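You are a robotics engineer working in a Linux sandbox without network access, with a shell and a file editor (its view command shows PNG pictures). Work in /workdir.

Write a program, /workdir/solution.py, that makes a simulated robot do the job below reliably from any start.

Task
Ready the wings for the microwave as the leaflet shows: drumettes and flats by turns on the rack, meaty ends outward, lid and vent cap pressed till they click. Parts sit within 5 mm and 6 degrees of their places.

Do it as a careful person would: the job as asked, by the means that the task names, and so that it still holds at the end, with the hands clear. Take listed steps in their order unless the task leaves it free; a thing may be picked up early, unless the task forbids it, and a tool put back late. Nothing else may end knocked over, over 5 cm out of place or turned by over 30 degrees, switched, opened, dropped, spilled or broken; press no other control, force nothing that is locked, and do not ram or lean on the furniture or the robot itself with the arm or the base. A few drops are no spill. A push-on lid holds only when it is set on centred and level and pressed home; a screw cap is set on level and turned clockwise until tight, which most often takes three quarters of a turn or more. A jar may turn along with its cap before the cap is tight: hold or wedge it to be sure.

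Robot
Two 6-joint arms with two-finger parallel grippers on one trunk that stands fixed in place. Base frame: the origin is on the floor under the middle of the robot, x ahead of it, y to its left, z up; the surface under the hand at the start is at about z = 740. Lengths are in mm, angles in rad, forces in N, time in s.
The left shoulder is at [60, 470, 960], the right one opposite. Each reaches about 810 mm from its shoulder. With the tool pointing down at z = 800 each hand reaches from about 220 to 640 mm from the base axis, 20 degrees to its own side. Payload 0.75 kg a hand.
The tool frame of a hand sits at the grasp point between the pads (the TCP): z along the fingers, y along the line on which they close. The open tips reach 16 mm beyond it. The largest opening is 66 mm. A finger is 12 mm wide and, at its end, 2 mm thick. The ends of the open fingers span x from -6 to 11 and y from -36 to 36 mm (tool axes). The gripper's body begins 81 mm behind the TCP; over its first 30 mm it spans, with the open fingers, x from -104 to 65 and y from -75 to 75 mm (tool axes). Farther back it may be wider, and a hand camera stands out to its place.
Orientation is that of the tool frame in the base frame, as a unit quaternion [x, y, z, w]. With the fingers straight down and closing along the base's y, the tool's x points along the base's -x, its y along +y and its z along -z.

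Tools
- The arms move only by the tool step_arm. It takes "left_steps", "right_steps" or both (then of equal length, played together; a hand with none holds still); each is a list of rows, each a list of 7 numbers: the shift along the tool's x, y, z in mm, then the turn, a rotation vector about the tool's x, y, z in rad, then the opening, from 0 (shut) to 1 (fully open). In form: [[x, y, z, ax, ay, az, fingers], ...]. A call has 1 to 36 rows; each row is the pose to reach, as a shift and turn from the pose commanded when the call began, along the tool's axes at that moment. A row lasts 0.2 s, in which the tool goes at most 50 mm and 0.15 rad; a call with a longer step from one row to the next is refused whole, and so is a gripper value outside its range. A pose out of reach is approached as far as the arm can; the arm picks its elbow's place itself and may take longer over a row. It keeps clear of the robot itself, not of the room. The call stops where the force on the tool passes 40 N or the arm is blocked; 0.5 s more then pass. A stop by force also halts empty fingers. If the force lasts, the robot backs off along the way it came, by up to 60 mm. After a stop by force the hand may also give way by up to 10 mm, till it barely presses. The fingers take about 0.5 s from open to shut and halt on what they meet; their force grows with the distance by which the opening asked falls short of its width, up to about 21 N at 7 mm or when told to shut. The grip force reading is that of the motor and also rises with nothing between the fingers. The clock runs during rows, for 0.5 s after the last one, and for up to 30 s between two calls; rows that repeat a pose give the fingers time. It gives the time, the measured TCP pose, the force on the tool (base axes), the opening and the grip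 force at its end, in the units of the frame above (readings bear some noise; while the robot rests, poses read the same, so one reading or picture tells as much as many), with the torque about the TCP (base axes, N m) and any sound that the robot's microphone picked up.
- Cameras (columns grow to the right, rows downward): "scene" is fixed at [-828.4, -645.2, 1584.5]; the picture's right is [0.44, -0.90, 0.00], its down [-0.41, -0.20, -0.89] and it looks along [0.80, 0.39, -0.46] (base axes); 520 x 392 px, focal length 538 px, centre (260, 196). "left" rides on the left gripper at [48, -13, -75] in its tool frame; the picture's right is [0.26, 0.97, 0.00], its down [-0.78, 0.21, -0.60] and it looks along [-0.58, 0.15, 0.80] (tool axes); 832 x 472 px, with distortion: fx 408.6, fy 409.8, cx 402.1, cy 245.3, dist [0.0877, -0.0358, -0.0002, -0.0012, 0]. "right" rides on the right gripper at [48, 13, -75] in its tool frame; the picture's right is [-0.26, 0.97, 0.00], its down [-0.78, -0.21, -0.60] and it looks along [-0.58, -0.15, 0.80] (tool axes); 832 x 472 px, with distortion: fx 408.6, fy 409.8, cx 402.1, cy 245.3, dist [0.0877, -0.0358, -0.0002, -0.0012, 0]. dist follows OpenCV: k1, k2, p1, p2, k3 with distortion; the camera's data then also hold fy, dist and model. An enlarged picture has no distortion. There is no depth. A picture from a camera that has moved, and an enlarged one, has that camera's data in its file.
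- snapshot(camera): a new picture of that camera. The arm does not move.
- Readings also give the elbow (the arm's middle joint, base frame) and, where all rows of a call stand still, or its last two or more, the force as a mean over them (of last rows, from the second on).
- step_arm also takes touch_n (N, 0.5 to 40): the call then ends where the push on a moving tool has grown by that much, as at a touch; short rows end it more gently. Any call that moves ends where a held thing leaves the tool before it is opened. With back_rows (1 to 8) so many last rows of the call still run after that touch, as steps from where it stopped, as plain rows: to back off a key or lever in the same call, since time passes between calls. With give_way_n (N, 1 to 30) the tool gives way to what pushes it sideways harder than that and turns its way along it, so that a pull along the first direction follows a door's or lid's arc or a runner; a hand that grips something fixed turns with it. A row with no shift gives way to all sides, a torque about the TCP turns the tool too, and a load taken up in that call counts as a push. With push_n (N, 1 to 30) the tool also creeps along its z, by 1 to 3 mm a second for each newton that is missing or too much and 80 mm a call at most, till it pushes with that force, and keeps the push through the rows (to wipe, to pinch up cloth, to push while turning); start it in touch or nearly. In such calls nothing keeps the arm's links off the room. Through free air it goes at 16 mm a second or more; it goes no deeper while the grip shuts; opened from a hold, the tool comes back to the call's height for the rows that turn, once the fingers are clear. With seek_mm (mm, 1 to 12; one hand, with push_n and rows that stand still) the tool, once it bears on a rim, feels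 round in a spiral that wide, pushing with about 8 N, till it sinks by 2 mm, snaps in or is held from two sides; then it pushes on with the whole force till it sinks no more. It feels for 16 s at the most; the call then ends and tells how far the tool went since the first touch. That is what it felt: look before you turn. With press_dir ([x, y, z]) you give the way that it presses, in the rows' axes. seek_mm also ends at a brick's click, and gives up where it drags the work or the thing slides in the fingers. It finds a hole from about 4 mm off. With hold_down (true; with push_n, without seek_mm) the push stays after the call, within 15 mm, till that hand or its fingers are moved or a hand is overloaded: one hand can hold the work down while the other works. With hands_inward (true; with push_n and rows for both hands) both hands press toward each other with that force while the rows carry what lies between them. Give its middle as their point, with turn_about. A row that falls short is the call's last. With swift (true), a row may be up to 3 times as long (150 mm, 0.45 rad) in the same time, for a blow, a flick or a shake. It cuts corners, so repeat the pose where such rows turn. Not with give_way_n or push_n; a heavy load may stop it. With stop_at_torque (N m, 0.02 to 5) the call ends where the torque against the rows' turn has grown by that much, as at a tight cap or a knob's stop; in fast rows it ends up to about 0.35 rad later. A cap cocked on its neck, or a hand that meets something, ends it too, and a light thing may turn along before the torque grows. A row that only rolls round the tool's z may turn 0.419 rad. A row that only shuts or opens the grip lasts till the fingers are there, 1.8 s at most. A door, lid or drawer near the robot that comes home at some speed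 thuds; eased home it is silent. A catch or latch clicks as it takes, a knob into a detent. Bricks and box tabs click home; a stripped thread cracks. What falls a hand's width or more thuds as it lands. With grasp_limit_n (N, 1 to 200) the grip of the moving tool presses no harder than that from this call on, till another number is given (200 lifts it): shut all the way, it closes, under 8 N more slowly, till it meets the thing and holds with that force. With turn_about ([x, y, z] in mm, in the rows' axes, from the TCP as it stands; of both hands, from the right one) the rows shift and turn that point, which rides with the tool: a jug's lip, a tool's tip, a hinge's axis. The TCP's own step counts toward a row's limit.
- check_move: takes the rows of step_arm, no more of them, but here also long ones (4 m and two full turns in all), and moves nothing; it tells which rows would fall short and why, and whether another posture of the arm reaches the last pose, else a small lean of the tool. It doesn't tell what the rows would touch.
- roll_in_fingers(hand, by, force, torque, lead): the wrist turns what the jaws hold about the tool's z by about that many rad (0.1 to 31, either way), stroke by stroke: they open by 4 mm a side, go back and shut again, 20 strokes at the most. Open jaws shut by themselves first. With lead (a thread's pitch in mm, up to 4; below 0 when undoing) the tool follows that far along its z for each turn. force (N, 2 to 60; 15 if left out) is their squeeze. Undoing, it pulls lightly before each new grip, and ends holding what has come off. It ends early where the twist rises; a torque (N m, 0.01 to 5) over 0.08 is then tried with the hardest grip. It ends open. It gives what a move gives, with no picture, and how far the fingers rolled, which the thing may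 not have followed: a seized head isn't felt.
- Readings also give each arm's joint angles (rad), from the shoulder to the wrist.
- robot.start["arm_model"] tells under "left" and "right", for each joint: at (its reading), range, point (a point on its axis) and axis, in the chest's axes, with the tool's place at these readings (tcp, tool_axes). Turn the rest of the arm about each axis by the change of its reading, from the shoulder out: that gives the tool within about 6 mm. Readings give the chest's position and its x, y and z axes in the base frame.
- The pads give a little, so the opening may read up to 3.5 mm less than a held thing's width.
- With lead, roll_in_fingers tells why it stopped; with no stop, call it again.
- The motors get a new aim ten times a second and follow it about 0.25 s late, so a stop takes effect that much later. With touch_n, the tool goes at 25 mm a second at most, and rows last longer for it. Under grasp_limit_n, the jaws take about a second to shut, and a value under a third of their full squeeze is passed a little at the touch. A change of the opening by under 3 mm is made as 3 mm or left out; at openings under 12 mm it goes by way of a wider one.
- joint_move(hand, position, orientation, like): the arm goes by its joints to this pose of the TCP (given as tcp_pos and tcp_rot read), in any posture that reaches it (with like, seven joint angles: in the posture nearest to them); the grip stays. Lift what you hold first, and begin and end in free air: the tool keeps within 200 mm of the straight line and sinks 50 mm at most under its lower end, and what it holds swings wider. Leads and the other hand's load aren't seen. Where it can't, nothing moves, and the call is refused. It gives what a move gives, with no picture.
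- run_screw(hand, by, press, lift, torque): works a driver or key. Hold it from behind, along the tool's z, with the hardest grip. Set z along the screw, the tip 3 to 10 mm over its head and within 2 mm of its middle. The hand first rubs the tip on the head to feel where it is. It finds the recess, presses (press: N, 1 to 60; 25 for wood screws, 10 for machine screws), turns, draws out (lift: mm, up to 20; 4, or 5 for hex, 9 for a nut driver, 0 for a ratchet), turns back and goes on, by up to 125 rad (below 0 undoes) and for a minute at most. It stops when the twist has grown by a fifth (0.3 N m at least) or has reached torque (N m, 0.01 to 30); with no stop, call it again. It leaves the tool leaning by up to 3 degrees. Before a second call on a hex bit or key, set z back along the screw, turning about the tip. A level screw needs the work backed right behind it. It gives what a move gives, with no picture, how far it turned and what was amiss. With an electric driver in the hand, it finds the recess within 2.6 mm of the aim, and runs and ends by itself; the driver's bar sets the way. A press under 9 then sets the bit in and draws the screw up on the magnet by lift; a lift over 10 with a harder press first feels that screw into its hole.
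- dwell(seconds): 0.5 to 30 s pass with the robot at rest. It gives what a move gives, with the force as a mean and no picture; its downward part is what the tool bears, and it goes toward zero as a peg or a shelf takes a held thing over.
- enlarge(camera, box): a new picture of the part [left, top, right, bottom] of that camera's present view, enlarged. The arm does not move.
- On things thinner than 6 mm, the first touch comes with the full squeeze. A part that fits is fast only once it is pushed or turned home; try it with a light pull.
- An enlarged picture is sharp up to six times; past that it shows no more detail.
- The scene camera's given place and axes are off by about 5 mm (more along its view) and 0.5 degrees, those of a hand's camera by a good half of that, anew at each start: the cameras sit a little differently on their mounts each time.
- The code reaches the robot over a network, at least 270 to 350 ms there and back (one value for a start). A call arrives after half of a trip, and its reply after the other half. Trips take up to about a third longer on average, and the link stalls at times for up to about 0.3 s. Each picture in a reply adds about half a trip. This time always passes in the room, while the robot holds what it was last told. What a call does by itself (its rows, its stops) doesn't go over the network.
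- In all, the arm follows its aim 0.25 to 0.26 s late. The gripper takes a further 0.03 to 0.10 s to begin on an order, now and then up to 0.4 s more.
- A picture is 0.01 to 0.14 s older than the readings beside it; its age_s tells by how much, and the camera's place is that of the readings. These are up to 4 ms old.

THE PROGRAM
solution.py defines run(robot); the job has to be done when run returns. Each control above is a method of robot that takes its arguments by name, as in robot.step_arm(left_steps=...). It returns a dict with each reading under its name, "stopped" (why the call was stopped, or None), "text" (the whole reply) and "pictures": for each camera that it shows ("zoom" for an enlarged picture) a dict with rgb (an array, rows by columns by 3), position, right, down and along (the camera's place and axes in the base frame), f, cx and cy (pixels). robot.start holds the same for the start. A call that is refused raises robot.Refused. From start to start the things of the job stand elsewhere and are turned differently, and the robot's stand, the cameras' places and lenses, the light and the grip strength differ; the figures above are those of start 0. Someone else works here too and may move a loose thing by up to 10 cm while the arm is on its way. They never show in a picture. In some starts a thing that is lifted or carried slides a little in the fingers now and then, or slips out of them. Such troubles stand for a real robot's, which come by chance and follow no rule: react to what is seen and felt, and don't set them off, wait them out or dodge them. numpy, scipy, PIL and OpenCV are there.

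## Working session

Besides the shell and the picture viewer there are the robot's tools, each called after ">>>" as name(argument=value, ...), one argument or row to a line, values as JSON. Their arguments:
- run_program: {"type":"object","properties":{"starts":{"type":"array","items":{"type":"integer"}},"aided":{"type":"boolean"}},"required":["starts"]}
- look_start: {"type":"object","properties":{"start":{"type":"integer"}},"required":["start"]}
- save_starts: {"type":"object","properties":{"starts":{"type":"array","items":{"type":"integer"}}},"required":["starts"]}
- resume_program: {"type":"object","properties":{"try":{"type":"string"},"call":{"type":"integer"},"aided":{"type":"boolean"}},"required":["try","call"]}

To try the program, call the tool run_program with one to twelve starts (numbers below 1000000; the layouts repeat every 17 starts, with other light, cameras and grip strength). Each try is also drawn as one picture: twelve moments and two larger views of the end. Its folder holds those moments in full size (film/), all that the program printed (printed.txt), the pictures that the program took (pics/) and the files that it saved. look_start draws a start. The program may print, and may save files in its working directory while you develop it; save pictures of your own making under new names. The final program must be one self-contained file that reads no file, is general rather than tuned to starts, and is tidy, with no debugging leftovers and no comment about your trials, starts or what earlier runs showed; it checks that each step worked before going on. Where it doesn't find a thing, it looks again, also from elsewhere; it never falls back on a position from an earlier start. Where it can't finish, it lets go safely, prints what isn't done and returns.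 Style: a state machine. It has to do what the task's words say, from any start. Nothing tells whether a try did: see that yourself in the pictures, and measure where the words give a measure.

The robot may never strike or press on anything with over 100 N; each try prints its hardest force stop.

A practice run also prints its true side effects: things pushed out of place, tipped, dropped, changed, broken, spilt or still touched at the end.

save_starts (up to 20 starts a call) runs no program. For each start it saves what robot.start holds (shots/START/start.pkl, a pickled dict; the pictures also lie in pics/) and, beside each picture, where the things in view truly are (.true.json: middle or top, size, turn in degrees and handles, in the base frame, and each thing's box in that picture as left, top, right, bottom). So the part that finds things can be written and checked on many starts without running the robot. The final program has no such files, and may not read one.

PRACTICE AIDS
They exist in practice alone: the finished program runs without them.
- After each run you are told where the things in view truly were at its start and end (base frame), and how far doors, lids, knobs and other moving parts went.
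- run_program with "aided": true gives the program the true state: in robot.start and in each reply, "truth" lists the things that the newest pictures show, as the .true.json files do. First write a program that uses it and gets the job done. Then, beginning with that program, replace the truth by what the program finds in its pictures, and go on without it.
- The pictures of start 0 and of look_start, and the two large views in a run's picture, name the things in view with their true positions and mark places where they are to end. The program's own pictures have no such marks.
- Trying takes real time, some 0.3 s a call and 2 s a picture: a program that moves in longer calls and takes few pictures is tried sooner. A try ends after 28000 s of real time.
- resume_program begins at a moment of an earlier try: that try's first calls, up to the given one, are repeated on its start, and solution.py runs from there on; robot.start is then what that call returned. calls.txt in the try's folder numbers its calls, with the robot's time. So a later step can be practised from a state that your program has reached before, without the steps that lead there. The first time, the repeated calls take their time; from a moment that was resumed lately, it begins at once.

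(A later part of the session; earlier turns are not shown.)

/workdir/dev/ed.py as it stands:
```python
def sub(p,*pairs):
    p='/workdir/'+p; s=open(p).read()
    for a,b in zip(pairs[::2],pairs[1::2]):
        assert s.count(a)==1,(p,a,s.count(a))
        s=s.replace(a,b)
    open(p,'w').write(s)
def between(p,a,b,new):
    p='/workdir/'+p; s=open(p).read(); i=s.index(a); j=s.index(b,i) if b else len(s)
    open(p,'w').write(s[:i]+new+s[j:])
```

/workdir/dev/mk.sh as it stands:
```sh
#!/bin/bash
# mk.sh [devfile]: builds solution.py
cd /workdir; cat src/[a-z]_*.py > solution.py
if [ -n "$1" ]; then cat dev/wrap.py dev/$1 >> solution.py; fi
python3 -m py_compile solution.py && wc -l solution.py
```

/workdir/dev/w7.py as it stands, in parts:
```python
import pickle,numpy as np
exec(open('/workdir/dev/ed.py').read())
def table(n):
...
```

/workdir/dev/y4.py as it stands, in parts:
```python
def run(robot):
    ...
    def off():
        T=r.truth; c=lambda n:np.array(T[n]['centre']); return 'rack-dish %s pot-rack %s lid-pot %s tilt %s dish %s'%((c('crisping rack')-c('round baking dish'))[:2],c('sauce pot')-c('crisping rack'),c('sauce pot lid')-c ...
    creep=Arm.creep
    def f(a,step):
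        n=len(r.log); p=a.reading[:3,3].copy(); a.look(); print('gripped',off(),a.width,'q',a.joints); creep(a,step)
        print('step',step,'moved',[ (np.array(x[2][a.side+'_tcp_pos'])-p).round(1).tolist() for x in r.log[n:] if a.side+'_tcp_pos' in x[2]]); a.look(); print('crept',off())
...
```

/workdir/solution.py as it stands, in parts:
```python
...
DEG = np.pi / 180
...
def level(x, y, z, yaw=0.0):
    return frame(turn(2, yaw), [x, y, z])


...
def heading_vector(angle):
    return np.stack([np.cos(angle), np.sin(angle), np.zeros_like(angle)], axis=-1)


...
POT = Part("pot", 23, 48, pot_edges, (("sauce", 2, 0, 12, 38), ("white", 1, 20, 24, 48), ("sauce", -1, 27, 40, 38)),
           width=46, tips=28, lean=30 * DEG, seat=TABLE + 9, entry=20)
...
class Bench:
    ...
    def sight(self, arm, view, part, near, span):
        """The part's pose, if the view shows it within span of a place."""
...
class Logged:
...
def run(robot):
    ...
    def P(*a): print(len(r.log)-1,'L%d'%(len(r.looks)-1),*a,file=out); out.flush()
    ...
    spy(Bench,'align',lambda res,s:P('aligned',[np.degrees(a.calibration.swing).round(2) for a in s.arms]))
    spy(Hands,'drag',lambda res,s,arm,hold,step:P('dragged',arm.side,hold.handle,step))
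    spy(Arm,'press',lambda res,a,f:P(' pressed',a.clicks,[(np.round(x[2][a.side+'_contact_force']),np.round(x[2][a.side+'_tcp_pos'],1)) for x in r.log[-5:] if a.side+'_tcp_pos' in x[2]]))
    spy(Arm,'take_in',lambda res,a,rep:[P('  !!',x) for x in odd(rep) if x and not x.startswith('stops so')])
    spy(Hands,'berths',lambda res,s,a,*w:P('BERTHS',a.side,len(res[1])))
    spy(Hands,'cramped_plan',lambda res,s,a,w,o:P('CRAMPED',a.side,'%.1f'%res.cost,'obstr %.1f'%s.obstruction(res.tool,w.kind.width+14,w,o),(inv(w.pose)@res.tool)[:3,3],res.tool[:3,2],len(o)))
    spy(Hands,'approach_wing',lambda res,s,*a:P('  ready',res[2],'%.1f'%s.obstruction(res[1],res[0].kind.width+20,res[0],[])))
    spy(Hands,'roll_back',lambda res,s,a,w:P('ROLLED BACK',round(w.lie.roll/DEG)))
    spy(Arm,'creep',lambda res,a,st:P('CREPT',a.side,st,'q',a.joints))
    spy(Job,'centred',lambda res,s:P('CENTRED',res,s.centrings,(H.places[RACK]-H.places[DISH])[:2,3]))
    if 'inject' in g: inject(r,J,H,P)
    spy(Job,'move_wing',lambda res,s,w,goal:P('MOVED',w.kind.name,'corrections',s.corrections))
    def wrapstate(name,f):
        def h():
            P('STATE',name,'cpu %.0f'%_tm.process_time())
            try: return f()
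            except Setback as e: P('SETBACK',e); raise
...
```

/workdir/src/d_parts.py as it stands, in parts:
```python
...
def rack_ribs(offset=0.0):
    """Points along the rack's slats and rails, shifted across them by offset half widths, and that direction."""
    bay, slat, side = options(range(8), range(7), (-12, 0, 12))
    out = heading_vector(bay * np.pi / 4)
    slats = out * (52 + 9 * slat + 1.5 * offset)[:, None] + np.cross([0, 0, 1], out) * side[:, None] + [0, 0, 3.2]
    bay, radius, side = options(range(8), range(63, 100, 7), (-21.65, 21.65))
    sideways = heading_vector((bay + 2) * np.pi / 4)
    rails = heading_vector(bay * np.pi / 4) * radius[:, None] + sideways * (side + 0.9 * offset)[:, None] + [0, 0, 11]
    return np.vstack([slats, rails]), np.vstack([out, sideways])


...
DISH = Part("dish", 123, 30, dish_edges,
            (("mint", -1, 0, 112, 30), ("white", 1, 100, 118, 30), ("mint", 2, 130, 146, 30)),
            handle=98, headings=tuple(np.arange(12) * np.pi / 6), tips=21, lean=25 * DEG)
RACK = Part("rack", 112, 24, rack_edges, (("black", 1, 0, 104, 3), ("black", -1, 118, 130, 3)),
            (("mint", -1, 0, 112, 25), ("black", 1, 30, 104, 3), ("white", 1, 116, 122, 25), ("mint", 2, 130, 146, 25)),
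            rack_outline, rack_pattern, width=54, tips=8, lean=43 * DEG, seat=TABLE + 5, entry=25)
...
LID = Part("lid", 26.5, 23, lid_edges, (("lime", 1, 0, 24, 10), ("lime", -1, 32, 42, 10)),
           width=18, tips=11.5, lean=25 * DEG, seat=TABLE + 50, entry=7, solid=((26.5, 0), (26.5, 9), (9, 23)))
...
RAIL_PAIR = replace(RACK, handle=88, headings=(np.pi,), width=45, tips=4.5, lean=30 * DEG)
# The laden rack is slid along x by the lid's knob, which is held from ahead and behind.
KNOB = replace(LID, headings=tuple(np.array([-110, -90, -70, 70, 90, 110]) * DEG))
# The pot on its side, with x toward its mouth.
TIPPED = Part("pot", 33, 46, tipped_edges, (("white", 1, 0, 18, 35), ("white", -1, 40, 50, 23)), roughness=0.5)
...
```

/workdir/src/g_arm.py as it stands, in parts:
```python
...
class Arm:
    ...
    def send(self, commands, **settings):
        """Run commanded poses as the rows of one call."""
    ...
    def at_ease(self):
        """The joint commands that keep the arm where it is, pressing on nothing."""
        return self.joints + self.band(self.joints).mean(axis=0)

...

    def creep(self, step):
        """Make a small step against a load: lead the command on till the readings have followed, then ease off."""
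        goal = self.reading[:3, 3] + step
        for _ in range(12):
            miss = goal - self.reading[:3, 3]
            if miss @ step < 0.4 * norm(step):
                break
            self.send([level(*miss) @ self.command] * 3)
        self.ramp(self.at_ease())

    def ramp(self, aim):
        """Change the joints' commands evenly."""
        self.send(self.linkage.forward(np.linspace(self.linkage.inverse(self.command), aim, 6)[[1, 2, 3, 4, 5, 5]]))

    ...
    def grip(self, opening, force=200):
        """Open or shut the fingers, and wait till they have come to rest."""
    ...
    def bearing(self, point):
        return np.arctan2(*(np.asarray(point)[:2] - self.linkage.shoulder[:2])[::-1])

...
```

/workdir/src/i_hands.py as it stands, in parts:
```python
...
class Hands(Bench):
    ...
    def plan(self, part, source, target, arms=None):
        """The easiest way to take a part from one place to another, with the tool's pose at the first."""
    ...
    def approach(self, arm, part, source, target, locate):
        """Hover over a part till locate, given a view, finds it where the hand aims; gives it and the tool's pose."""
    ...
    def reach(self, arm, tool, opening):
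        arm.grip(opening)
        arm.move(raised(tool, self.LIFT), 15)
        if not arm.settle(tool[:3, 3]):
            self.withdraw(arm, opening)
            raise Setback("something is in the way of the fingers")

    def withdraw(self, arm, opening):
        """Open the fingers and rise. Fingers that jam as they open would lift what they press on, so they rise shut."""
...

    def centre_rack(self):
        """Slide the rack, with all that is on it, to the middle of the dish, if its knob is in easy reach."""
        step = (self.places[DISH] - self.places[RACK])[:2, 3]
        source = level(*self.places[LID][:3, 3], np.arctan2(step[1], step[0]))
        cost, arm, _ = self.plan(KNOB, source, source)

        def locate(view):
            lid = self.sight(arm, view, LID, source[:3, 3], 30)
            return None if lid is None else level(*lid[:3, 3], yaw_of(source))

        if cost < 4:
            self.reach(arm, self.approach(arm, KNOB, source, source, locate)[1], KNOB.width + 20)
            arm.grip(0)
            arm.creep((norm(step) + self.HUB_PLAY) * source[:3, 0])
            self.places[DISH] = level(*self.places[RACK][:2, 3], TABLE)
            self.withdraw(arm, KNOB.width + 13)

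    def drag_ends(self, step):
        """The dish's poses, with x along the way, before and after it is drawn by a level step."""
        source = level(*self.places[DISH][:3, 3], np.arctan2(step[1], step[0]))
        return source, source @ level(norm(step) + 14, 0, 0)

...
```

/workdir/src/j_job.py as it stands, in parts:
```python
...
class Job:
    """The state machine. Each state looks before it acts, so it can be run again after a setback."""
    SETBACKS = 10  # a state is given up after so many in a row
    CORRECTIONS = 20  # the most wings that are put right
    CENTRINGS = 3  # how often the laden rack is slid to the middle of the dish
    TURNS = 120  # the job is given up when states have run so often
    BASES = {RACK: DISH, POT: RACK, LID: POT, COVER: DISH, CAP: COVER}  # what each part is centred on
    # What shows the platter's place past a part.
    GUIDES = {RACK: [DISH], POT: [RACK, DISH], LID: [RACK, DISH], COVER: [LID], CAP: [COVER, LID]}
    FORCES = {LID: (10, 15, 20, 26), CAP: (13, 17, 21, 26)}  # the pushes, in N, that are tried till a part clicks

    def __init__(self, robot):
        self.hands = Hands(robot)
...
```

>>> run_program(
  starts=[65,66,67,68,69,70,71,72],
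  aided=true,
)

```text
start 65: the program ran to its end; ended at 2298 s after 1018 calls; force stops 0; side effects: none; picture: runs/050_start65/film.png
truly, at the start (base frame, mm): round baking dish middle [525.0, -128.0, 755.0], turned -73.0 degrees; crisping rack middle [694.0, 222.0, 752.0], turned -71.0 degrees; barbecue drumette middle [365.0, 303.0, 762.0], turned 8.0 degrees; honey wing flat middle [462.0, 245.0, 760.0], turned 1.0 degrees; barbecue drumette middle [377.0, 111.0, 762.0], turned -178.0 degrees; honey wing flat middle [466.0, 181.0, 760.0], turned 6.0 degrees; barbecue drumette middle [368.0, 239.0, 762.0], turned -173.0 degrees; honey wing flat middle [458.0, 309.0, 760.0], turned -1.0 degrees; barbecue drumette middle [374.0, 175.0, 762.0], turned 9.0 degrees; honey wing flat middle [471.0, 117.0, 760.0], turned 180.0 degrees; splash cover middle [593.0, -450.0, 787.0], turned 175.0 degrees; sauce pot lid middle [347.0, -419.0, 751.0], turned -34.0 degrees; vent cap middle [405.0, -591.0, 748.0], turned 165.0 degrees; wing pan middle [418.0, 210.0, 747.0], turned -86.0 degrees
truly, at the end (base frame, mm): round baking dish middle [416.0, -67.0, 755.0], turned -75.0 degrees; crisping rack middle [419.0, -69.0, 757.0], turned -105.0 degrees; barbecue drumette middle [400.0, -137.0, 767.0], turned 75.0 degrees; honey wing flat middle [481.0, -34.0, 765.0], turned -151.0 degrees; barbecue drumette middle [352.0, -49.0, 767.0], turned -15.0 degrees; honey wing flat middle [357.0, -105.0, 765.0], turned 30.0 degrees; barbecue drumette middle [439.0, 0.0, 767.0], turned -105.0 degrees; honey wing flat middle [455.0, -133.0, 765.0], turned 121.0 degrees; barbecue drumette middle [487.0, -88.0, 767.0], turned 164.0 degrees; honey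 wing flat middle [384.0, -7.0, 765.0], turned -60.0 degrees; sauce pot middle [420.0, -69.0, 773.0], turned 138.0 degrees; splash cover middle [417.0, -66.0, 809.0], turned 175.0 degrees; sauce pot lid middle [420.0, -69.0, 802.0], turned 79.0 degrees; vent cap middle [417.0, -66.0, 854.0], turned 164.0 degrees; wing pan middle [418.0, 210.0, 747.0], turned -86.0 degrees
flats on the rack: the fingers missed the flat
The wings are ready for the microwave.
calls 1019 looks 196 clock 1982.2 2298.0

start 66: the program ran to its end; ended at 1805 s after 794 calls; force stops 0; side effects: none; picture: runs/050_start66/film.png
truly, at the start (base frame, mm): round baking dish middle [466.0, -8.0, 755.0], turned -176.0 degrees; crisping rack middle [670.0, 280.0, 752.0], turned -92.0 degrees; barbecue drumette middle [348.0, 417.0, 762.0], turned 9.0 degrees; honey wing flat middle [446.0, 361.0, 760.0], turned 2.0 degrees; barbecue drumette middle [363.0, 226.0, 762.0], turned -177.0 degrees; honey wing flat middle [451.0, 298.0, 760.0], turned 7.0 degrees; barbecue drumette middle [352.0, 354.0, 762.0], turned -172.0 degrees; honey wing flat middle [441.0, 425.0, 760.0], turned 0.0 degrees; barbecue drumette middle [359.0, 289.0, 762.0], turned 10.0 degrees; honey wing flat middle [458.0, 234.0, 760.0], turned -179.0 degrees; sauce pot middle [399.0, -234.0, 764.0], turned -155.0 degrees; splash cover middle [595.0, -344.0, 787.0], turned -89.0 degrees; sauce pot lid middle [420.0, -342.0, 751.0], turned 178.0 degrees; vent cap middle [355.0, -459.0, 748.0], turned 43.0 degrees; wing pan middle [402.0, 325.0, 747.0], turned -85.0 degrees
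truly, at the end (base frame, mm): round baking dish middle [408.0, -36.0, 755.0], turned -176.0 degrees; crisping rack middle [406.0, -37.0, 757.0], turned -91.0 degrees; barbecue drumette middle [404.0, -107.0, 767.0], turned 89.0 degrees; honey wing flat middle [353.0, -87.0, 765.0], turned 44.0 degrees; barbecue drumette middle [409.0, 34.0, 767.0], turned -91.0 degrees; honey wing flat middle [459.0, 11.0, 765.0], turned -136.0 degrees; barbecue drumette middle [334.0, -36.0, 767.0], turned -3.0 degrees; honey wing flat middle [454.0, -91.0, 765.0], turned 134.0 degrees; barbecue drumette middle [479.0, -40.0, 767.0], turned 179.0 degrees; honey wing flat middle [357.0, 15.0, 765.0], turned -46.0 degrees; sauce pot middle [406.0, -38.0, 773.0], turned -156.0 degrees; splash cover middle [409.0, -37.0, 809.0], turned -88.0 degrees; sauce pot lid middle [406.0, -38.0, 802.0], turned 178.0 degrees; vent cap middle [409.0, -37.0, 854.0], turned 43.0 degrees; wing pan middle [402.0, 325.0, 747.0], turned -85.0 degrees
flats on the rack: the fingers missed the flat
The wings are ready for the microwave.
calls 795 looks 173 clock 1664.3 1804.3

start 67: the program ran to its end; ended at 1475 s after 661 calls; force stops 0; side effects: none; picture: runs/050_start67/film.png
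truly, at the start (base frame, mm): round baking dish middle [540.0, -3.0, 755.0], turned -85.0 degrees; crisping rack middle [558.0, 290.0, 752.0], turned -90.0 degrees; barbecue drumette middle [281.0, 424.0, 762.0], turned 0.0 degrees; honey wing flat middle [369.0, 353.0, 760.0], turned -7.0 degrees; barbecue drumette middle [266.0, 233.0, 762.0], turned 174.0 degrees; honey wing flat middle [364.0, 289.0, 760.0], turned -2.0 degrees; barbecue drumette middle [275.0, 361.0, 762.0], turned 179.0 degrees; honey wing flat middle [374.0, 417.0, 760.0], turned -9.0 degrees; barbecue drumette middle [272.0, 296.0, 762.0], turned 1.0 degrees; honey wing flat middle [360.0, 225.0, 760.0], turned 172.0 degrees; sauce pot middle [465.0, -217.0, 764.0], turned 105.0 degrees; splash cover middle [550.0, -419.0, 787.0], turned -100.0 degrees; sauce pot lid middle [343.0, -90.0, 751.0], turned 133.0 degrees; vent cap middle [304.0, -299.0, 748.0], turned 19.0 degrees; wing pan middle [320.0, 325.0, 747.0], turned -94.0 degrees
truly, at the end (base frame, mm): round baking dish middle [374.0, 8.0, 755.0], turned -85.0 degrees; crisping rack middle [375.0, 9.0, 757.0], turned -90.0 degrees; barbecue drumette middle [448.0, 8.0, 767.0], turned -180.0 degrees; honey wing flat middle [428.0, 61.0, 765.0], turned -135.0 degrees; barbecue drumette middle [305.0, 10.0, 767.0], turned 0.0 degrees; honey wing flat middle [324.0, 61.0, 765.0], turned -45.0 degrees; barbecue drumette middle [376.0, 79.0, 767.0], turned -91.0 degrees; honey wing flat middle [326.0, -43.0, 765.0], turned 46.0 degrees; barbecue drumette middle [376.0, -63.0, 767.0], turned 91.0 degrees; honey wing flat middle [425.0, -40.0, 765.0], turned 135.0 degrees; sauce pot middle [375.0, 9.0, 773.0], turned 150.0 degrees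; splash cover middle [374.0, 8.0, 809.0], turned -100.0 degrees; sauce pot lid middle [375.0, 9.0, 802.0], turned 133.0 degrees; vent cap middle [374.0, 8.0, 854.0], turned 98.0 degrees; wing pan middle [320.0, 325.0, 747.0], turned -94.0 degrees
The wings are ready for the microwave.
calls 662 looks 143 clock 1342.8 1475.2

start 68: the program ran to its end; ended at 1785 s after 816 calls; force stops 0; side effects: none; picture: runs/050_start68/film.png
truly, at the start (base frame, mm): round baking dish middle [565.0, 3.0, 755.0], turned -2.0 degrees; crisping rack middle [681.0, 302.0, 752.0], turned -73.0 degrees; barbecue drumette middle [367.0, 396.0, 762.0], turned 4.0 degrees; honey wing flat middle [460.0, 332.0, 760.0], turned -3.0 degrees; barbecue drumette middle [365.0, 204.0, 762.0], turned 178.0 degrees; honey wing flat middle [460.0, 268.0, 760.0], turned 2.0 degrees; barbecue drumette middle [365.0, 332.0, 762.0], turned -177.0 degrees; honey wing flat middle [460.0, 396.0, 760.0], turned -5.0 degrees; barbecue drumette middle [367.0, 268.0, 762.0], turned 5.0 degrees; honey wing flat middle [461.0, 204.0, 760.0], turned 176.0 degrees; sauce pot middle [330.0, 114.0, 764.0], turned -52.0 degrees; splash cover middle [507.0, -311.0, 787.0], turned -84.0 degrees; sauce pot lid middle [307.0, -293.0, 751.0], turned 78.0 degrees; vent cap middle [322.0, -386.0, 748.0], turned -169.0 degrees; wing pan middle [413.0, 300.0, 747.0], turned -90.0 degrees
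truly, at the end (base frame, mm): round baking dish middle [410.0, -38.0, 755.0], turned 1.0 degrees; crisping rack middle [409.0, -38.0, 757.0], turned -74.0 degrees; barbecue drumette middle [427.0, -108.0, 767.0], turned 106.0 degrees; honey wing flat middle [375.0, -100.0, 765.0], turned 61.0 degrees; barbecue drumette middle [389.0, 32.0, 767.0], turned -74.0 degrees; honey wing flat middle [443.0, 27.0, 765.0], turned -118.0 degrees; barbecue drumette middle [340.0, -56.0, 767.0], turned 15.0 degrees; honey wing flat middle [471.0, -74.0, 765.0], turned 150.0 degrees; barbecue drumette middle [479.0, -18.0, 767.0], turned -164.0 degrees; honey wing flat middle [346.0, -2.0, 765.0], turned -29.0 degrees; sauce pot middle [408.0, -38.0, 773.0], turned -52.0 degrees; splash cover middle [410.0, -37.0, 809.0], turned -84.0 degrees; sauce pot lid middle [408.0, -38.0, 802.0], turned 78.0 degrees; vent cap middle [410.0, -37.0, 854.0], turned -169.0 degrees; wing pan middle [413.0, 300.0, 747.0], turned -90.0 degrees
dish in reach: the dish is no longer where it was
The wings are ready for the microwave.
calls 817 looks 177 clock 1662.9 1784.9

start 69: the program ran to its end; ended at 1683 s after 760 calls; force stops 0; side effects: none; picture: runs/050_start69/film.png
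truly, at the start (base frame, mm): round baking dish middle [499.0, -101.0, 755.0], turned 89.0 degrees; crisping rack middle [647.0, 197.0, 752.0], turned -84.0 degrees; barbecue drumette middle [329.0, 309.0, 762.0], turned 0.0 degrees; honey wing flat middle [417.0, 240.0, 760.0], turned -7.0 degrees; barbecue drumette middle [315.0, 118.0, 762.0], turned 174.0 degrees; honey wing flat middle [413.0, 176.0, 760.0], turned -2.0 degrees; barbecue drumette middle [323.0, 246.0, 762.0], turned 179.0 degrees; honey wing flat middle [421.0, 303.0, 760.0], turned -9.0 degrees; barbecue drumette middle [320.0, 182.0, 762.0], turned 1.0 degrees; honey wing flat middle [410.0, 111.0, 760.0], turned 172.0 degrees; sauce pot middle [397.0, -297.0, 764.0], turned -137.0 degrees; splash cover middle [551.0, -533.0, 787.0], turned -106.0 degrees; sauce pot lid middle [317.0, -384.0, 751.0], turned 16.0 degrees; vent cap middle [308.0, -544.0, 748.0], turned 123.0 degrees; wing pan middle [369.0, 211.0, 747.0], turned -94.0 degrees
truly, at the end (base frame, mm): round baking dish middle [362.0, -62.0, 755.0], turned 88.0 degrees; crisping rack middle [362.0, -62.0, 757.0], turned -83.0 degrees; barbecue drumette middle [369.0, -132.0, 767.0], turned 96.0 degrees; honey wing flat middle [317.0, -118.0, 765.0], turned 52.0 degrees; barbecue drumette middle [355.0, 10.0, 767.0], turned -83.0 degrees; honey wing flat middle [306.0, -16.0, 765.0], turned -38.0 degrees; barbecue drumette middle [293.0, -70.0, 767.0], turned 7.0 degrees; honey wing flat middle [418.0, -107.0, 765.0], turned 141.0 degrees; barbecue drumette middle [434.0, -55.0, 767.0], turned -172.0 degrees; honey wing flat middle [406.0, -6.0, 765.0], turned -128.0 degrees; sauce pot middle [363.0, -62.0, 773.0], turned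 -137.0 degrees; splash cover middle [363.0, -63.0, 809.0], turned -106.0 degrees; sauce pot lid middle [363.0, -62.0, 802.0], turned 16.0 degrees; vent cap middle [363.0, -63.0, 854.0], turned -23.0 degrees; wing pan middle [369.0, 211.0, 747.0], turned -94.0 degrees
The wings are ready for the microwave.
calls 761 looks 159 clock 1525.5 1683.1

start 70: the program ran to its end; ended at 1880 s after 827 calls; force stops 0; side effects: none; picture: runs/050_start70/film.png
truly, at the start (base frame, mm): round baking dish middle [399.0, -95.0, 755.0], turned -180.0 degrees; crisping rack middle [627.0, 172.0, 752.0], turned -83.0 degrees; barbecue drumette middle [313.0, 295.0, 762.0], turned -2.0 degrees; honey wing flat middle [399.0, 222.0, 760.0], turned -9.0 degrees; barbecue drumette middle [292.0, 105.0, 762.0], turned 172.0 degrees; honey wing flat middle [393.0, 158.0, 760.0], turned -4.0 degrees; barbecue drumette middle [306.0, 232.0, 762.0], turned 177.0 degrees; honey wing flat middle [406.0, 286.0, 760.0], turned -11.0 degrees; barbecue drumette middle [300.0, 168.0, 762.0], turned -1.0 degrees; honey wing flat middle [387.0, 94.0, 760.0], turned 170.0 degrees; sauce pot middle [394.0, -284.0, 764.0], turned -22.0 degrees; splash cover middle [615.0, -439.0, 787.0], turned 3.0 degrees; sauce pot lid middle [418.0, -414.0, 751.0], turned 90.0 degrees; vent cap middle [363.0, -536.0, 748.0], turned -4.0 degrees; wing pan middle [350.0, 195.0, 747.0], turned -96.0 degrees
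truly, at the end (base frame, mm): round baking dish middle [399.0, -95.0, 755.0], turned -180.0 degrees; crisping rack middle [398.0, -95.0, 757.0], turned -118.0 degrees; barbecue drumette middle [333.0, -62.0, 767.0], turned -27.0 degrees; honey wing flat middle [467.0, -76.0, 765.0], turned -163.0 degrees; barbecue drumette middle [461.0, -128.0, 767.0], turned 153.0 degrees; honey wing flat middle [330.0, -117.0, 765.0], turned 17.0 degrees; barbecue drumette middle [432.0, -32.0, 767.0], turned -119.0 degrees; honey wing flat middle [421.0, -164.0, 765.0], turned 108.0 degrees; barbecue drumette middle [365.0, -160.0, 767.0], turned 62.0 degrees; honey wing flat middle [376.0, -27.0, 765.0], turned -74.0 degrees; sauce pot middle [399.0, -96.0, 773.0], turned -18.0 degrees; splash cover middle [399.0, -96.0, 809.0], turned 3.0 degrees; sauce pot lid middle [399.0, -96.0, 802.0], turned 90.0 degrees; vent cap middle [399.0, -96.0, 854.0], turned -6.0 degrees; wing pan middle [350.0, 195.0, 747.0], turned -96.0 degrees
flats on the rack: the right arm stopped: stopped in row 4 (right hand): the held thing left the tool; the commanded pose is now the measured one
The wings are ready for the microwave.
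calls 828 looks 177 clock 1690.3 1879.5

start 71: the program ran to its end; ended at 1394 s after 615 calls; force stops 0; side effects: none; picture: runs/050_start71/film.png
truly, at the start (base frame, mm): round baking dish middle [411.0, -75.0, 755.0], turned -83.0 degrees; crisping rack middle [614.0, 288.0, 752.0], turned -106.0 degrees; barbecue drumette middle [302.0, 386.0, 762.0], turned 4.0 degrees; honey wing flat middle [395.0, 322.0, 760.0], turned -3.0 degrees; barbecue drumette middle [300.0, 194.0, 762.0], turned 178.0 degrees; honey wing flat middle [395.0, 257.0, 760.0], turned 2.0 degrees; barbecue drumette middle [301.0, 322.0, 762.0], turned -177.0 degrees; honey wing flat middle [395.0, 386.0, 760.0], turned -5.0 degrees; barbecue drumette middle [302.0, 258.0, 762.0], turned 5.0 degrees; honey wing flat middle [395.0, 193.0, 760.0], turned 176.0 degrees; sauce pot middle [316.0, -270.0, 764.0], turned 87.0 degrees; splash cover middle [512.0, -486.0, 787.0], turned 11.0 degrees; sauce pot lid middle [418.0, -282.0, 751.0], turned 101.0 degrees; vent cap middle [285.0, -447.0, 748.0], turned 38.0 degrees; wing pan middle [348.0, 290.0, 747.0], turned -90.0 degrees
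truly, at the end (base frame, mm): round baking dish middle [365.0, -3.0, 755.0], turned -84.0 degrees; crisping rack middle [365.0, -2.0, 757.0], turned -106.0 degrees; barbecue drumette middle [434.0, -23.0, 767.0], turned 164.0 degrees; honey wing flat middle [303.0, -37.0, 765.0], turned 29.0 degrees; barbecue drumette middle [297.0, 17.0, 767.0], turned -17.0 degrees; honey wing flat middle [332.0, 61.0, 765.0], turned -61.0 degrees; barbecue drumette middle [385.0, 65.0, 767.0], turned -107.0 degrees; honey wing flat middle [429.0, 31.0, 765.0], turned -150.0 degrees; barbecue drumette middle [345.0, -71.0, 767.0], turned 74.0 degrees; honey wing flat middle [399.0, -63.0, 765.0], turned 119.0 degrees; sauce pot middle [365.0, -1.0, 773.0], turned 87.0 degrees; splash cover middle [366.0, -2.0, 809.0], turned 11.0 degrees; sauce pot lid middle [365.0, -1.0, 802.0], turned 101.0 degrees; vent cap middle [366.0, -2.0, 854.0], turned 40.0 degrees; wing pan middle [348.0, 290.0, 747.0], turned -90.0 degrees
The wings are ready for the microwave.
calls 616 looks 136 clock 1234.4 1394.2

start 72: the program ran to its end; ended at 1473 s after 679 calls; force stops 0; side effects: none; picture: runs/050_start72/film.png
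truly, at the start (base frame, mm): round baking dish middle [468.0, -33.0, 755.0], turned -86.0 degrees; crisping rack middle [660.0, 337.0, 752.0], turned 174.0 degrees; barbecue drumette middle [354.0, 357.0, 762.0], turned 1.0 degrees; honey wing flat middle [444.0, 289.0, 760.0], turned -6.0 degrees; barbecue drumette middle [344.0, 166.0, 762.0], turned 175.0 degrees; honey wing flat middle [441.0, 225.0, 760.0], turned -1.0 degrees; barbecue drumette middle [350.0, 293.0, 762.0], turned -180.0 degrees; honey wing flat middle [447.0, 353.0, 760.0], turned -8.0 degrees; barbecue drumette middle [348.0, 229.0, 762.0], turned 2.0 degrees; honey wing flat middle [439.0, 161.0, 760.0], turned 173.0 degrees; sauce pot middle [314.0, -216.0, 764.0], turned 14.0 degrees; splash cover middle [531.0, -391.0, 787.0], turned -3.0 degrees; sauce pot lid middle [321.0, -349.0, 751.0], turned 33.0 degrees; vent cap middle [340.0, -454.0, 748.0], turned -87.0 degrees; wing pan middle [396.0, 259.0, 747.0], turned -93.0 degrees
truly, at the end (base frame, mm): round baking dish middle [361.0, -13.0, 755.0], turned -81.0 degrees; crisping rack middle [360.0, -13.0, 757.0], turned 172.0 degrees; barbecue drumette middle [429.0, -24.0, 767.0], turned 172.0 degrees; honey wing flat middle [317.0, 43.0, 765.0], turned -53.0 degrees; barbecue drumette middle [351.0, -84.0, 767.0], turned 82.0 degrees; honey wing flat middle [402.0, -69.0, 765.0], turned 127.0 degrees; barbecue drumette middle [369.0, 57.0, 767.0], turned -98.0 degrees; honey wing flat middle [416.0, 28.0, 765.0], turned -143.0 degrees; barbecue drumette middle [290.0, -4.0, 767.0], turned -8.0 degrees; honey wing flat middle [303.0, -57.0, 765.0], turned 37.0 degrees; sauce pot middle [361.0, -13.0, 773.0], turned 10.0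 degrees; splash cover middle [363.0, -13.0, 809.0], turned -4.0 degrees; sauce pot lid middle [361.0, -13.0, 802.0], turned 33.0 degrees; vent cap middle [363.0, -13.0, 854.0], turned 82.0 degrees; wing pan middle [396.0, 259.0, 747.0], turned -93.0 degrees
The wings are ready for the microwave.
calls 680 looks 144 clock 1332.3 1472.4
```

```bash
cd /workdir; python3 dev/chk.py 050; python3 dev/marg.py 50; grep -E "CREPT|CENTRED" runs/050*/trace.txt | cut -c10-150; for s in 65 66; do grep -B7 "fingers missed" runs/050_start$s/trace.txt | cut -c1-170; done
```

```text
050_start65 rack 3.6/z757 pot 1.0/z773 lid 0.0/z802 cover 1.4/z809 cap 0.0/z854 | bhbhbhbh 01234567 off 0.9 2.6 0.9 0.7 1.7 0.7 2.3 0.7 yaw 0 1 -1 -1 0 0 0 0 z 765,767
050_start66 rack 2.2/z757 pot 1.0/z773 lid 0.0/z802 cover 1.4/z809 cap 0.0/z854 | bhbhbhbh 01234567 off 1.2 3.2 2.7 2.3 1.8 1.0 1.0 2.0 yaw 0 0 0 0 0 0 -2 0 z 765,767
050_start67 rack 1.4/z757 pot 0.0/z773 lid 0.0/z802 cover 0.0/z809 cap 0.0/z854 | bhbhbhbh 01234567 off 1.4 1.2 2.2 3.3 1.4 2.0 1.4 2.2 yaw 1 0 0 0 -1 0 0 1 z 765,767
050_start68 rack 1.0/z757 pot 1.0/z773 lid 0.0/z802 cover 1.0/z809 cap 0.0/z854 | bhbhbhbh 01234567 off 2.4 1.6 1.8 2.9 1.8 1.8 1.7 0.4 yaw 0 -1 0 1 0 0 -1 0 z 765,767
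050_start69 rack 0.0/z757 pot 1.0/z773 lid 0.0/z802 cover 1.4/z809 cap 0.0/z854 | bhbhbhbh 01234567 off 1.7 1.3 2.3 0.3 2.3 2.3 1.6 1.3 yaw -1 -1 1 0 0 0 0 0 z 765,767
050_start70 rack 1.0/z757 pot 1.4/z773 lid 0.0/z802 cover 1.0/z809 cap 0.0/z854 | bhbhbhbh 01234567 off 2.3 2.5 0.5 2.1 0.7 1.2 2.3 1.2 yaw 0 1 1 0 -1 -1 1 0 z 765,767
050_start71 rack 1.0/z757 pot 1.0/z773 lid 0.0/z802 cover 1.4/z809 cap 0.0/z854 | bhbhbhbh 01234567 off 0.9 1.2 1.6 2.4 1.3 1.7 0.6 0.6 yaw 0 0 0 1 -1 0 -1 0 z 765,767
050_start72 rack 1.0/z757 pot 1.0/z773 lid 0.0/z802 cover 2.0/z809 cap 0.0/z854 | bhbhbhbh 01234567 off 0.9 1.3 1.1 1.0 1.7 1.9 0.9 0.8 yaw 0 0 0 0 0 0 0 0 z 765,767
050_start65 max 2.6 dishref 5.7 206:(-1,1) 725:(-1,3) 881:(-2,1) 883:(2,-1) 913:(-2,2) 938:(0,2) 940:(3,-2)
050_start66 max 3.2 dishref 5.1 161:(-1,0)
050_start67 max 3.3 dishref 4.7 180:(1,0)
050_start68 max 2.9 dishref 3.2 233:(-2,0)
050_start69 max 2.3 dishref 2.3 171:(-2,0) 673:(0,0)
050_start70 max 2.5 dishref 3.3 137:(-1,2) 757:(-1,0)
050_start71 max 2.4 dishref 2.4 157:(0,1)
050_start72 max 1.9 dishref 2.6 164:(-2,-1)
0 32 mean [71.35 -0.56 -0.16] sd [1.1  1.04 0.67]
1 32 mean [71.65 -0.39  0.03] sd [1.06 1.25 0.53]
[(2, 19), (2.5, 5), (3, 2), (3.5, 0), (4, 0), (4.5, 0), (5, 0)] 64
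dishref>5 2 8
start65/trace.txt:884 L175 CREPT right [ 3.34 -2.95  0.  ] q [ 0.84  1.02  0.91 -0.02  1.23 -0.11]
start65/trace.txt:887 L175 CENTRED False 1 [0. 0.]
start65/trace.txt:914 L177 CREPT right [-2.06  1.76  0.  ] q [ 0.86  1.03  0.9  -0.03  1.24 -0.07]
start65/trace.txt:917 L177 CENTRED False 2 [0. 0.]
start65/trace.txt:941 L179 CREPT right [ 3.17 -3.46  0.  ] q [ 0.84  1.03  0.9  -0.02  1.24  0.  ]
start65/trace.txt:944 L179 CENTRED False 3 [0. 0.]
start65/trace.txt:951 L181 CENTRED True 3 [ 3.37 -1.47]
start66/trace.txt:724 L158 CENTRED True 0 [-1.27 -0.68]
start67/trace.txt:594 L128 CENTRED True 0 [1.05 0.57]
start68/trace.txt:750 L162 CENTRED True 0 [-0.86 -0.3 ]
start69/trace.txt:674 L142 CREPT right [3.13 0.08 0.  ] q [ 0.93  0.9   1.12  0.02  1.11 -0.39]
start69/trace.txt:677 L142 CENTRED False 1 [0. 0.]
start69/trace.txt:683 L143 CENTRED True 1 [-0.24  0.5 ]
start70/trace.txt:758 L161 CREPT right [ 0.1  -3.78  0.  ] q [0.82 0.89 1.15 0.04 1.1  0.41]
start70/trace.txt:761 L161 CENTRED False 1 [0. 0.]
start70/trace.txt:765 L162 CENTRED True 1 [-0.5  -0.58]
start71/trace.txt:542 L121 CENTRED True 0 [0.58 1.  ]
start72/trace.txt:603 L128 CREPT left [3.74 0.92 0.  ] q [-0.97  1.14  0.66 -0.11  1.37 -0.02]
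start72/trace.txt:606 L128 CENTRED False 1 [0. 0.]
start72/trace.txt:610 L129 CENTRED True 1 [-0.39 -1.06]
768 L157   wing drumette 0 0.71 [348.1 -41.4 749. ] err [1.1 2.6 0. ] yaw -0.0 tilt 0.0/0 sure 0.57
773 L158   wing flat 0 0.83 [471.4 120.  744. ] err [-0.6  3.   0. ] yaw 0.5 tilt 0.0/0 sure 0.43
779 L159   wing flat 0 0.85 [380.6   1.9 749. ] err [1.6 1.9 0. ] yaw 1.0 tilt 0.0/0 sure 0.52
779 L159   wing drumette 0 0.72 [348.6 -40.9 749. ] err [1.6 3.1 0. ] yaw -0.6 tilt 0.0/0 sure 0.58
779 L159 approach right flat tool [380.   4. 776.] lean 0 q [ 0.98  1.22  0.67 -0.03  1.28  1.94]
779 L159   ready True 0.0
782 L159  reached [-0.57 -0.23 -0.59 -0.2   0.2   0.07]
787 L159 SETBACK the fingers missed the flat
555 L126   wing flat 0 0.71 [453.2 364.2 744. ] err [7.2 3.2 0. ] yaw 0.3 tilt 0.0/0 sure 0.30
561 L127   wing flat 0 0.74 [366.   18.5 749. ] err [7.  2.5 0. ] yaw 0.6 tilt 0.0/0 sure 0.44
561 L127   wing drumette 0 0.64 [417.3  37.4 749. ] err [6.3 2.4 0. ] yaw -0.6 tilt 0.0/0 sure 0.43
561 L127   wing drumette None 0.00 [340.1 -31.7 749. ] err [5.1 3.3 0. ] yaw 3.0 tilt 0.0/0 sure 0.00
561 L127 approach right flat tool [362.  23. 776.] lean 0 q [ 1.02  1.24  0.61 -0.01  1.34 -1.32]
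561 L127   ready True 0.0
564 L127  reached [ 0.51 -0.48  0.54  0.71 -0.48  0.2 ]
569 L127 SETBACK the fingers missed the flat
```

```bash
cd /workdir; cat > /tmp/q.py <<'EOF'
import pickle,sys,numpy as np
from scipy.spatial.transform import Rotation
np.set_printoptions(precision=1,suppress=True,linewidth=170)
def show(run,a,b,names,h='right'):
    log,looks=pickle.load(open('/workdir/runs/'+run+'/log.pkl','rb'))
    for i in range(a,b+1):
        n,k,r=log[i]; t=r.get('truth') or []
        s=' '.join('%s%s'%(x['name'].split()[-1],[int(v) for v in x['centre']])+('t%d'%x['tilt'] if x['tilt'] else '') for x in t if x['name'] in names[0] and np.hypot(*(np.array(x['centre'][:2])-names[1]))<40)
        print(i,n,r.get(h+'_tcp_pos'),r.get(h+'_gripper_width'),r.get(h+'_gripper_force'),r.get(h+'_contact_force'),s)
N=(['crisping rack','round baking dish','sauce pot'],[416,-67])
show('050_start65',878,885,N); show('050_start65',909,915,N); show('050_start65',936,942,N)
show('050_start65',781,788,(['honey wing flat'],[380,0])); show('050_start66',563,570,(['honey wing flat'],[360,16]))
EOF
python3 /tmp/q.py
```

```text
878 step_arm [416.9, -68.0, 814.9] 16.5 27.6 [-3.1, -0.3, 4.4] dish[415, -67, 755] rack[413, -65, 757] pot[413, -66, 773]
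879 step_arm [417.0, -68.5, 814.9] 16.5 27.3 [-8.5, -6.4, 2.1] dish[415, -67, 755] rack[413, -65, 757] pot[413, -66, 773]
880 step_arm [417.2, -68.7, 815.0] 16.5 28.5 [-8.6, -4.8, 3.6] dish[415, -67, 755] rack[413, -65, 757] pot[413, -66, 773]
881 step_arm [417.5, -68.9, 815.0] 16.5 27.6 [-5.3, -0.5, 5.3] dish[415, -67, 755] rack[413, -66, 757] pot[414, -66, 773]
882 step_arm [417.8, -69.2, 814.6] 16.5 27.6 [-6.6, -0.8, 5.0] dish[415, -67, 755] rack[414, -66, 757] pot[414, -67, 773]
883 step_arm [420.9, -71.3, 814.8] 16.5 28.3 [-11.0, -7.6, 4.4] dish[415, -67, 755] rack[417, -68, 757] pot[417, -69, 773]
884 step_arm [420.4, -71.3, 814.8] 16.5 27.9 [-0.8, 0.9, -1.0] dish[415, -67, 755] rack[417, -68, 757] pot[417, -69, 773]
885 step_arm [420.7, -70.9, 814.8] 30.5 0.0 [6.2, 7.4, -1.0] dish[415, -67, 755] rack[417, -68, 757] pot[417, -68, 773]
909 step_arm [419.8, -70.0, 814.8] 16.5 27.9 [6.5, 3.8, 2.0] dish[415, -67, 755] rack[417, -68, 757] pot[417, -67, 773]
910 step_arm [419.4, -70.2, 814.7] 16.5 28.0 [6.9, 3.7, 2.2] dish[415, -67, 755] rack[417, -68, 757] pot[417, -67, 773]t1
911 step_arm [419.3, -70.1, 814.7] 16.5 28.3 [5.7, 3.2, 2.2] dish[415, -67, 755] rack[417, -68, 757] pot[417, -67, 773]t1
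912 step_arm [419.1, -70.0, 814.7] 16.5 28.1 [7.3, 2.0, 2.7] dish[415, -67, 755] rack[417, -68, 757] pot[416, -67, 773]t1
913 step_arm [415.4, -66.7, 814.8] 16.5 28.4 [1.0, -2.7, 1.0] dish[415, -67, 755] rack[413, -65, 757] pot[413, -64, 773]t1
914 step_arm [415.0, -66.4, 814.8] 16.5 28.2 [1.3, 2.1, -1.2] dish[415, -67, 755] rack[413, -64, 757] pot[412, -64, 773]t1
915 step_arm [415.8, -65.8, 814.9] 30.5 0.0 [6.0, 6.7, -0.5] dish[415, -67, 755] rack[413, -64, 757] pot[413, -64, 773]
936 step_arm [416.9, -67.5, 814.4] 16.5 28.0 [-2.8, 0.0, 2.0] dish[415, -67, 755] rack[413, -64, 757] pot[414, -64, 773]
937 step_arm [417.3, -67.7, 814.4] 16.5 27.7 [0.5, 5.2, 1.8] dish[415, -67, 755] rack[413, -64, 757] pot[414, -65, 773]
938 step_arm [418.4, -68.0, 814.3] 16.5 28.2 [2.7, 8.5, 3.1] dish[415, -67, 755] rack[415, -65, 757] pot[415, -65, 773]
939 step_arm [418.5, -68.2, 814.3] 16.5 27.7 [5.5, 11.4, 2.9] dish[415, -67, 755] rack[415, -65, 757] pot[415, -65, 773]
940 step_arm [422.8, -72.6, 814.5] 16.5 28.1 [5.6, 11.5, 1.7] dish[416, -67, 755] rack[419, -69, 757] pot[420, -69, 773]
941 step_arm [422.7, -72.4, 814.5] 16.5 28.0 [-5.6, -6.0, -0.8] dish[416, -67, 755] rack[419, -69, 757] pot[420, -69, 773]
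942 step_arm [422.7, -72.1, 814.7] 30.5 0.0 [-1.1, 0.0, 0.5] dish[416, -67, 755] rack[419, -69, 757] pot[420, -69, 773]
781 step_arm [382.2, -4.0, 799.7] 52.1 0.1 [0.1, 2.8, 2.4] flat[379, 0, 765]
782 step_arm [380.2, -4.3, 772.6] 52.1 0.1 [-2.4, -5.3, 2.3] flat[379, 0, 765]
783 step_arm [379.6, -5.4, 769.3] 44.8 5.6 [-3.3, -5.7, 0.9] flat[378, -2, 765]
784 step_arm [379.5, -5.4, 769.3] 44.8 5.7 [-3.5, -6.2, 2.0] flat[378, -2, 765]
785 step_arm [379.3, -5.2, 769.3] 51.8 0.1 [-2.4, -3.0, 1.6] flat[378, -2, 765]
786 step_arm [377.6, -4.7, 803.4] 51.8 0.0 [-0.4, -0.5, -3.8] flat[378, -2, 765]
787 step_arm [378.5, -3.7, 807.2] 65.8 0.0 [-1.8, -4.9, -2.5] flat[378, -2, 765]
788 step_arm [376.7, -3.0, 896.0] 65.8 0.2 [-1.6, -2.2, -4.1] flat[378, -2, 765]
563 step_arm [358.5, 13.3, 801.9] 51.8 0.0 [-7.9, -13.6, 1.0] flat[359, 16, 765]
564 step_arm [359.1, 12.5, 776.1] 51.8 0.0 [0.3, 1.6, 3.3] flat[359, 16, 765]
565 step_arm [358.7, 10.5, 772.7] 44.6 7.0 [-7.9, -12.8, 2.4] flat[358, 15, 765]
566 step_arm [358.8, 10.4, 772.7] 44.6 6.6 [-6.7, -11.9, 2.1] flat[358, 15, 765]
567 step_arm [359.0, 10.8, 772.4] 51.8 0.0 [3.5, 8.6, -0.2] flat[358, 15, 765]
568 step_arm [359.5, 10.3, 809.2] 51.8 0.1 [-0.1, 0.6, -5.1] flat[358, 15, 765]
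569 step_arm [359.4, 9.1, 809.1] 65.9 0.1 [-3.3, -5.9, -0.2] flat[358, 15, 765]
570 step_arm [360.3, 7.7, 896.3] 65.9 0.1 [-4.7, -7.4, -3.0] flat[358, 15, 765]
```

```bash
cd /workdir; cat > /tmp/e.py <<'EOF'
exec(open('/workdir/dev/ed.py').read())
sub('src/d_parts.py','''# The laden rack is slid along x by the lid's knob, which is held from ahead and behind.
KNOB = replace(LID, headings=tuple(np.array([-110, -90, -70, 70, 90, 110]) * DEG))
''','')
between('src/i_hands.py','    def centre_rack(self):','    def drag_ends(self','''    def centre_rack(self):
        """Slide the laden rack toward the middle of the dish by the lid's knob.

        A small step comes out true only along an arm's reach, so the arm that is best in line makes that part of it.
        """
        step, lid = (self.places[DISH] - self.places[RACK])[:3, 3], self.places[LID]
        ways = {arm: heading_vector(arm.bearing(lid[:3, 3])) for arm in self.arms}
        lengths = {arm: ways[arm] @ step * (self.plan(LID, lid, lid, [arm]).cost < 4) for arm in self.arms}
        arm = max(self.arms, key=lambda arm: abs(lengths[arm]))
        if abs(lengths[arm]) > 1:
            tool = self.approach(arm, LID, lid, lid, lambda view: self.sight(arm, view, LID, lid[:3, 3], 30))[1]
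            self.reach(arm, tool, LID.width + 20)
            arm.grip(0)
            arm.creep(np.sign(lengths[arm]) * ways[arm], abs(lengths[arm]) + self.HUB_PLAY)
            self.withdraw(arm, LID.width + 13)

''')
between('src/g_arm.py','    def creep(self','    def ramp(self','''    def creep(self, way, length):
        """Make a small step against a load: lead the command on till the readings have followed, then ease off."""
        goal = self.reading[:3, 3] + length * way
        for _ in range(10):
            miss = (goal - self.reading[:3, 3]) @ way
            if miss < 0.5:
                break
            self.send([level(*miss * way) @ self.command] * 3)
        self.ramp(self.at_ease())

''')
sub('src/j_job.py','CENTRINGS = 3  # how often the laden rack is slid to','CENTRINGS = 4  # the most times that the laden rack is slid toward')
for f in ('z1','z7','z8','z9'):
    sub('dev/%s.py'%f,"lambda res,a,st:P('CREPT',a.side,st,","lambda res,a,w,l:P('CREPT',a.side,w*l,")
sub('dev/y4.py','def f(a,step):','def f(a,way,length):\n        step=way*length','creep(a,step)','creep(a,way,length)',"a.width,'q'","a.side,a.width,'q'",'range(7)','range(12)')
EOF
python3 /tmp/e.py; dev/mk.sh y4.py; echo "RUN,CALL='050_start65',866" >> solution.py; awk '$1>=855 && $1<=876' runs/050_start65/trace.txt | grep -v " wing " | cut -c1-120
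```

```text
2147 solution.py
856 L173   held flat [-3.4 -1.2 25. ] [377.8  -1.2 750. ] err [0.8 1.8 0. ] yaw 0.2 tilt 0.4/0 0.87/40 0.82/37 w 32.5
856 L173  lowered True [-0.39 -0.57  1.04  0.44  0.05 -0.09] q [-0.99  1.21  0.68  0.03  1.27  0.09] F [-3.5, 5.1, 1.5]
859 L173 MOVED flat corrections 0
859 L173 STATE flats on the rack cpu 138
865 L174   sight right rack [414.5 -61.7 745. ] err [1.5 3.3 0. ] yaw 0.3 tilt 0.0/0 0.83/126
865 L174   sight right dish [417.1 -64.  740. ] err [2.1 3.  0. ] yaw -18.8 tilt 0.0/0 0.98/88
865 L174   sight right lid [415.  -61.4 790. ] err [2.  3.6 0. ] yaw -11.4 tilt 0.0/0 0.81/52
869 L175   sight right lid [414.6 -61.6 790. ] err [1.6 3.4 0. ] yaw -11.4 tilt 0.0/0 0.85/56
869 L175 approach right lid tool [416. -60. 818.] lean 0 q [ 0.86  1.03  0.89 -0.03  1.25 -0.07]
873 L175  reached [-0.08  0.75  0.13  0.89 -0.55 -0.02]
```

```bash
cd /workdir; cat > /tmp/e.py <<'EOF'
exec(open('/workdir/dev/ed.py').read())
sub('src/i_hands.py','''abs(lengths[arm]) + self.HUB_PLAY)
''','''abs(lengths[arm]) + self.HUB_PLAY)
            moved = level(*lengths[arm] * ways[arm])
            self.places.update({part: moved @ self.places[part] for part in (RACK, POT, LID)})
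''')
EOF
python3 /tmp/e.py; dev/mk.sh y4.py; echo "RUN,CALL='050_start65',865" >> solution.py
```

```text
2149 solution.py
```

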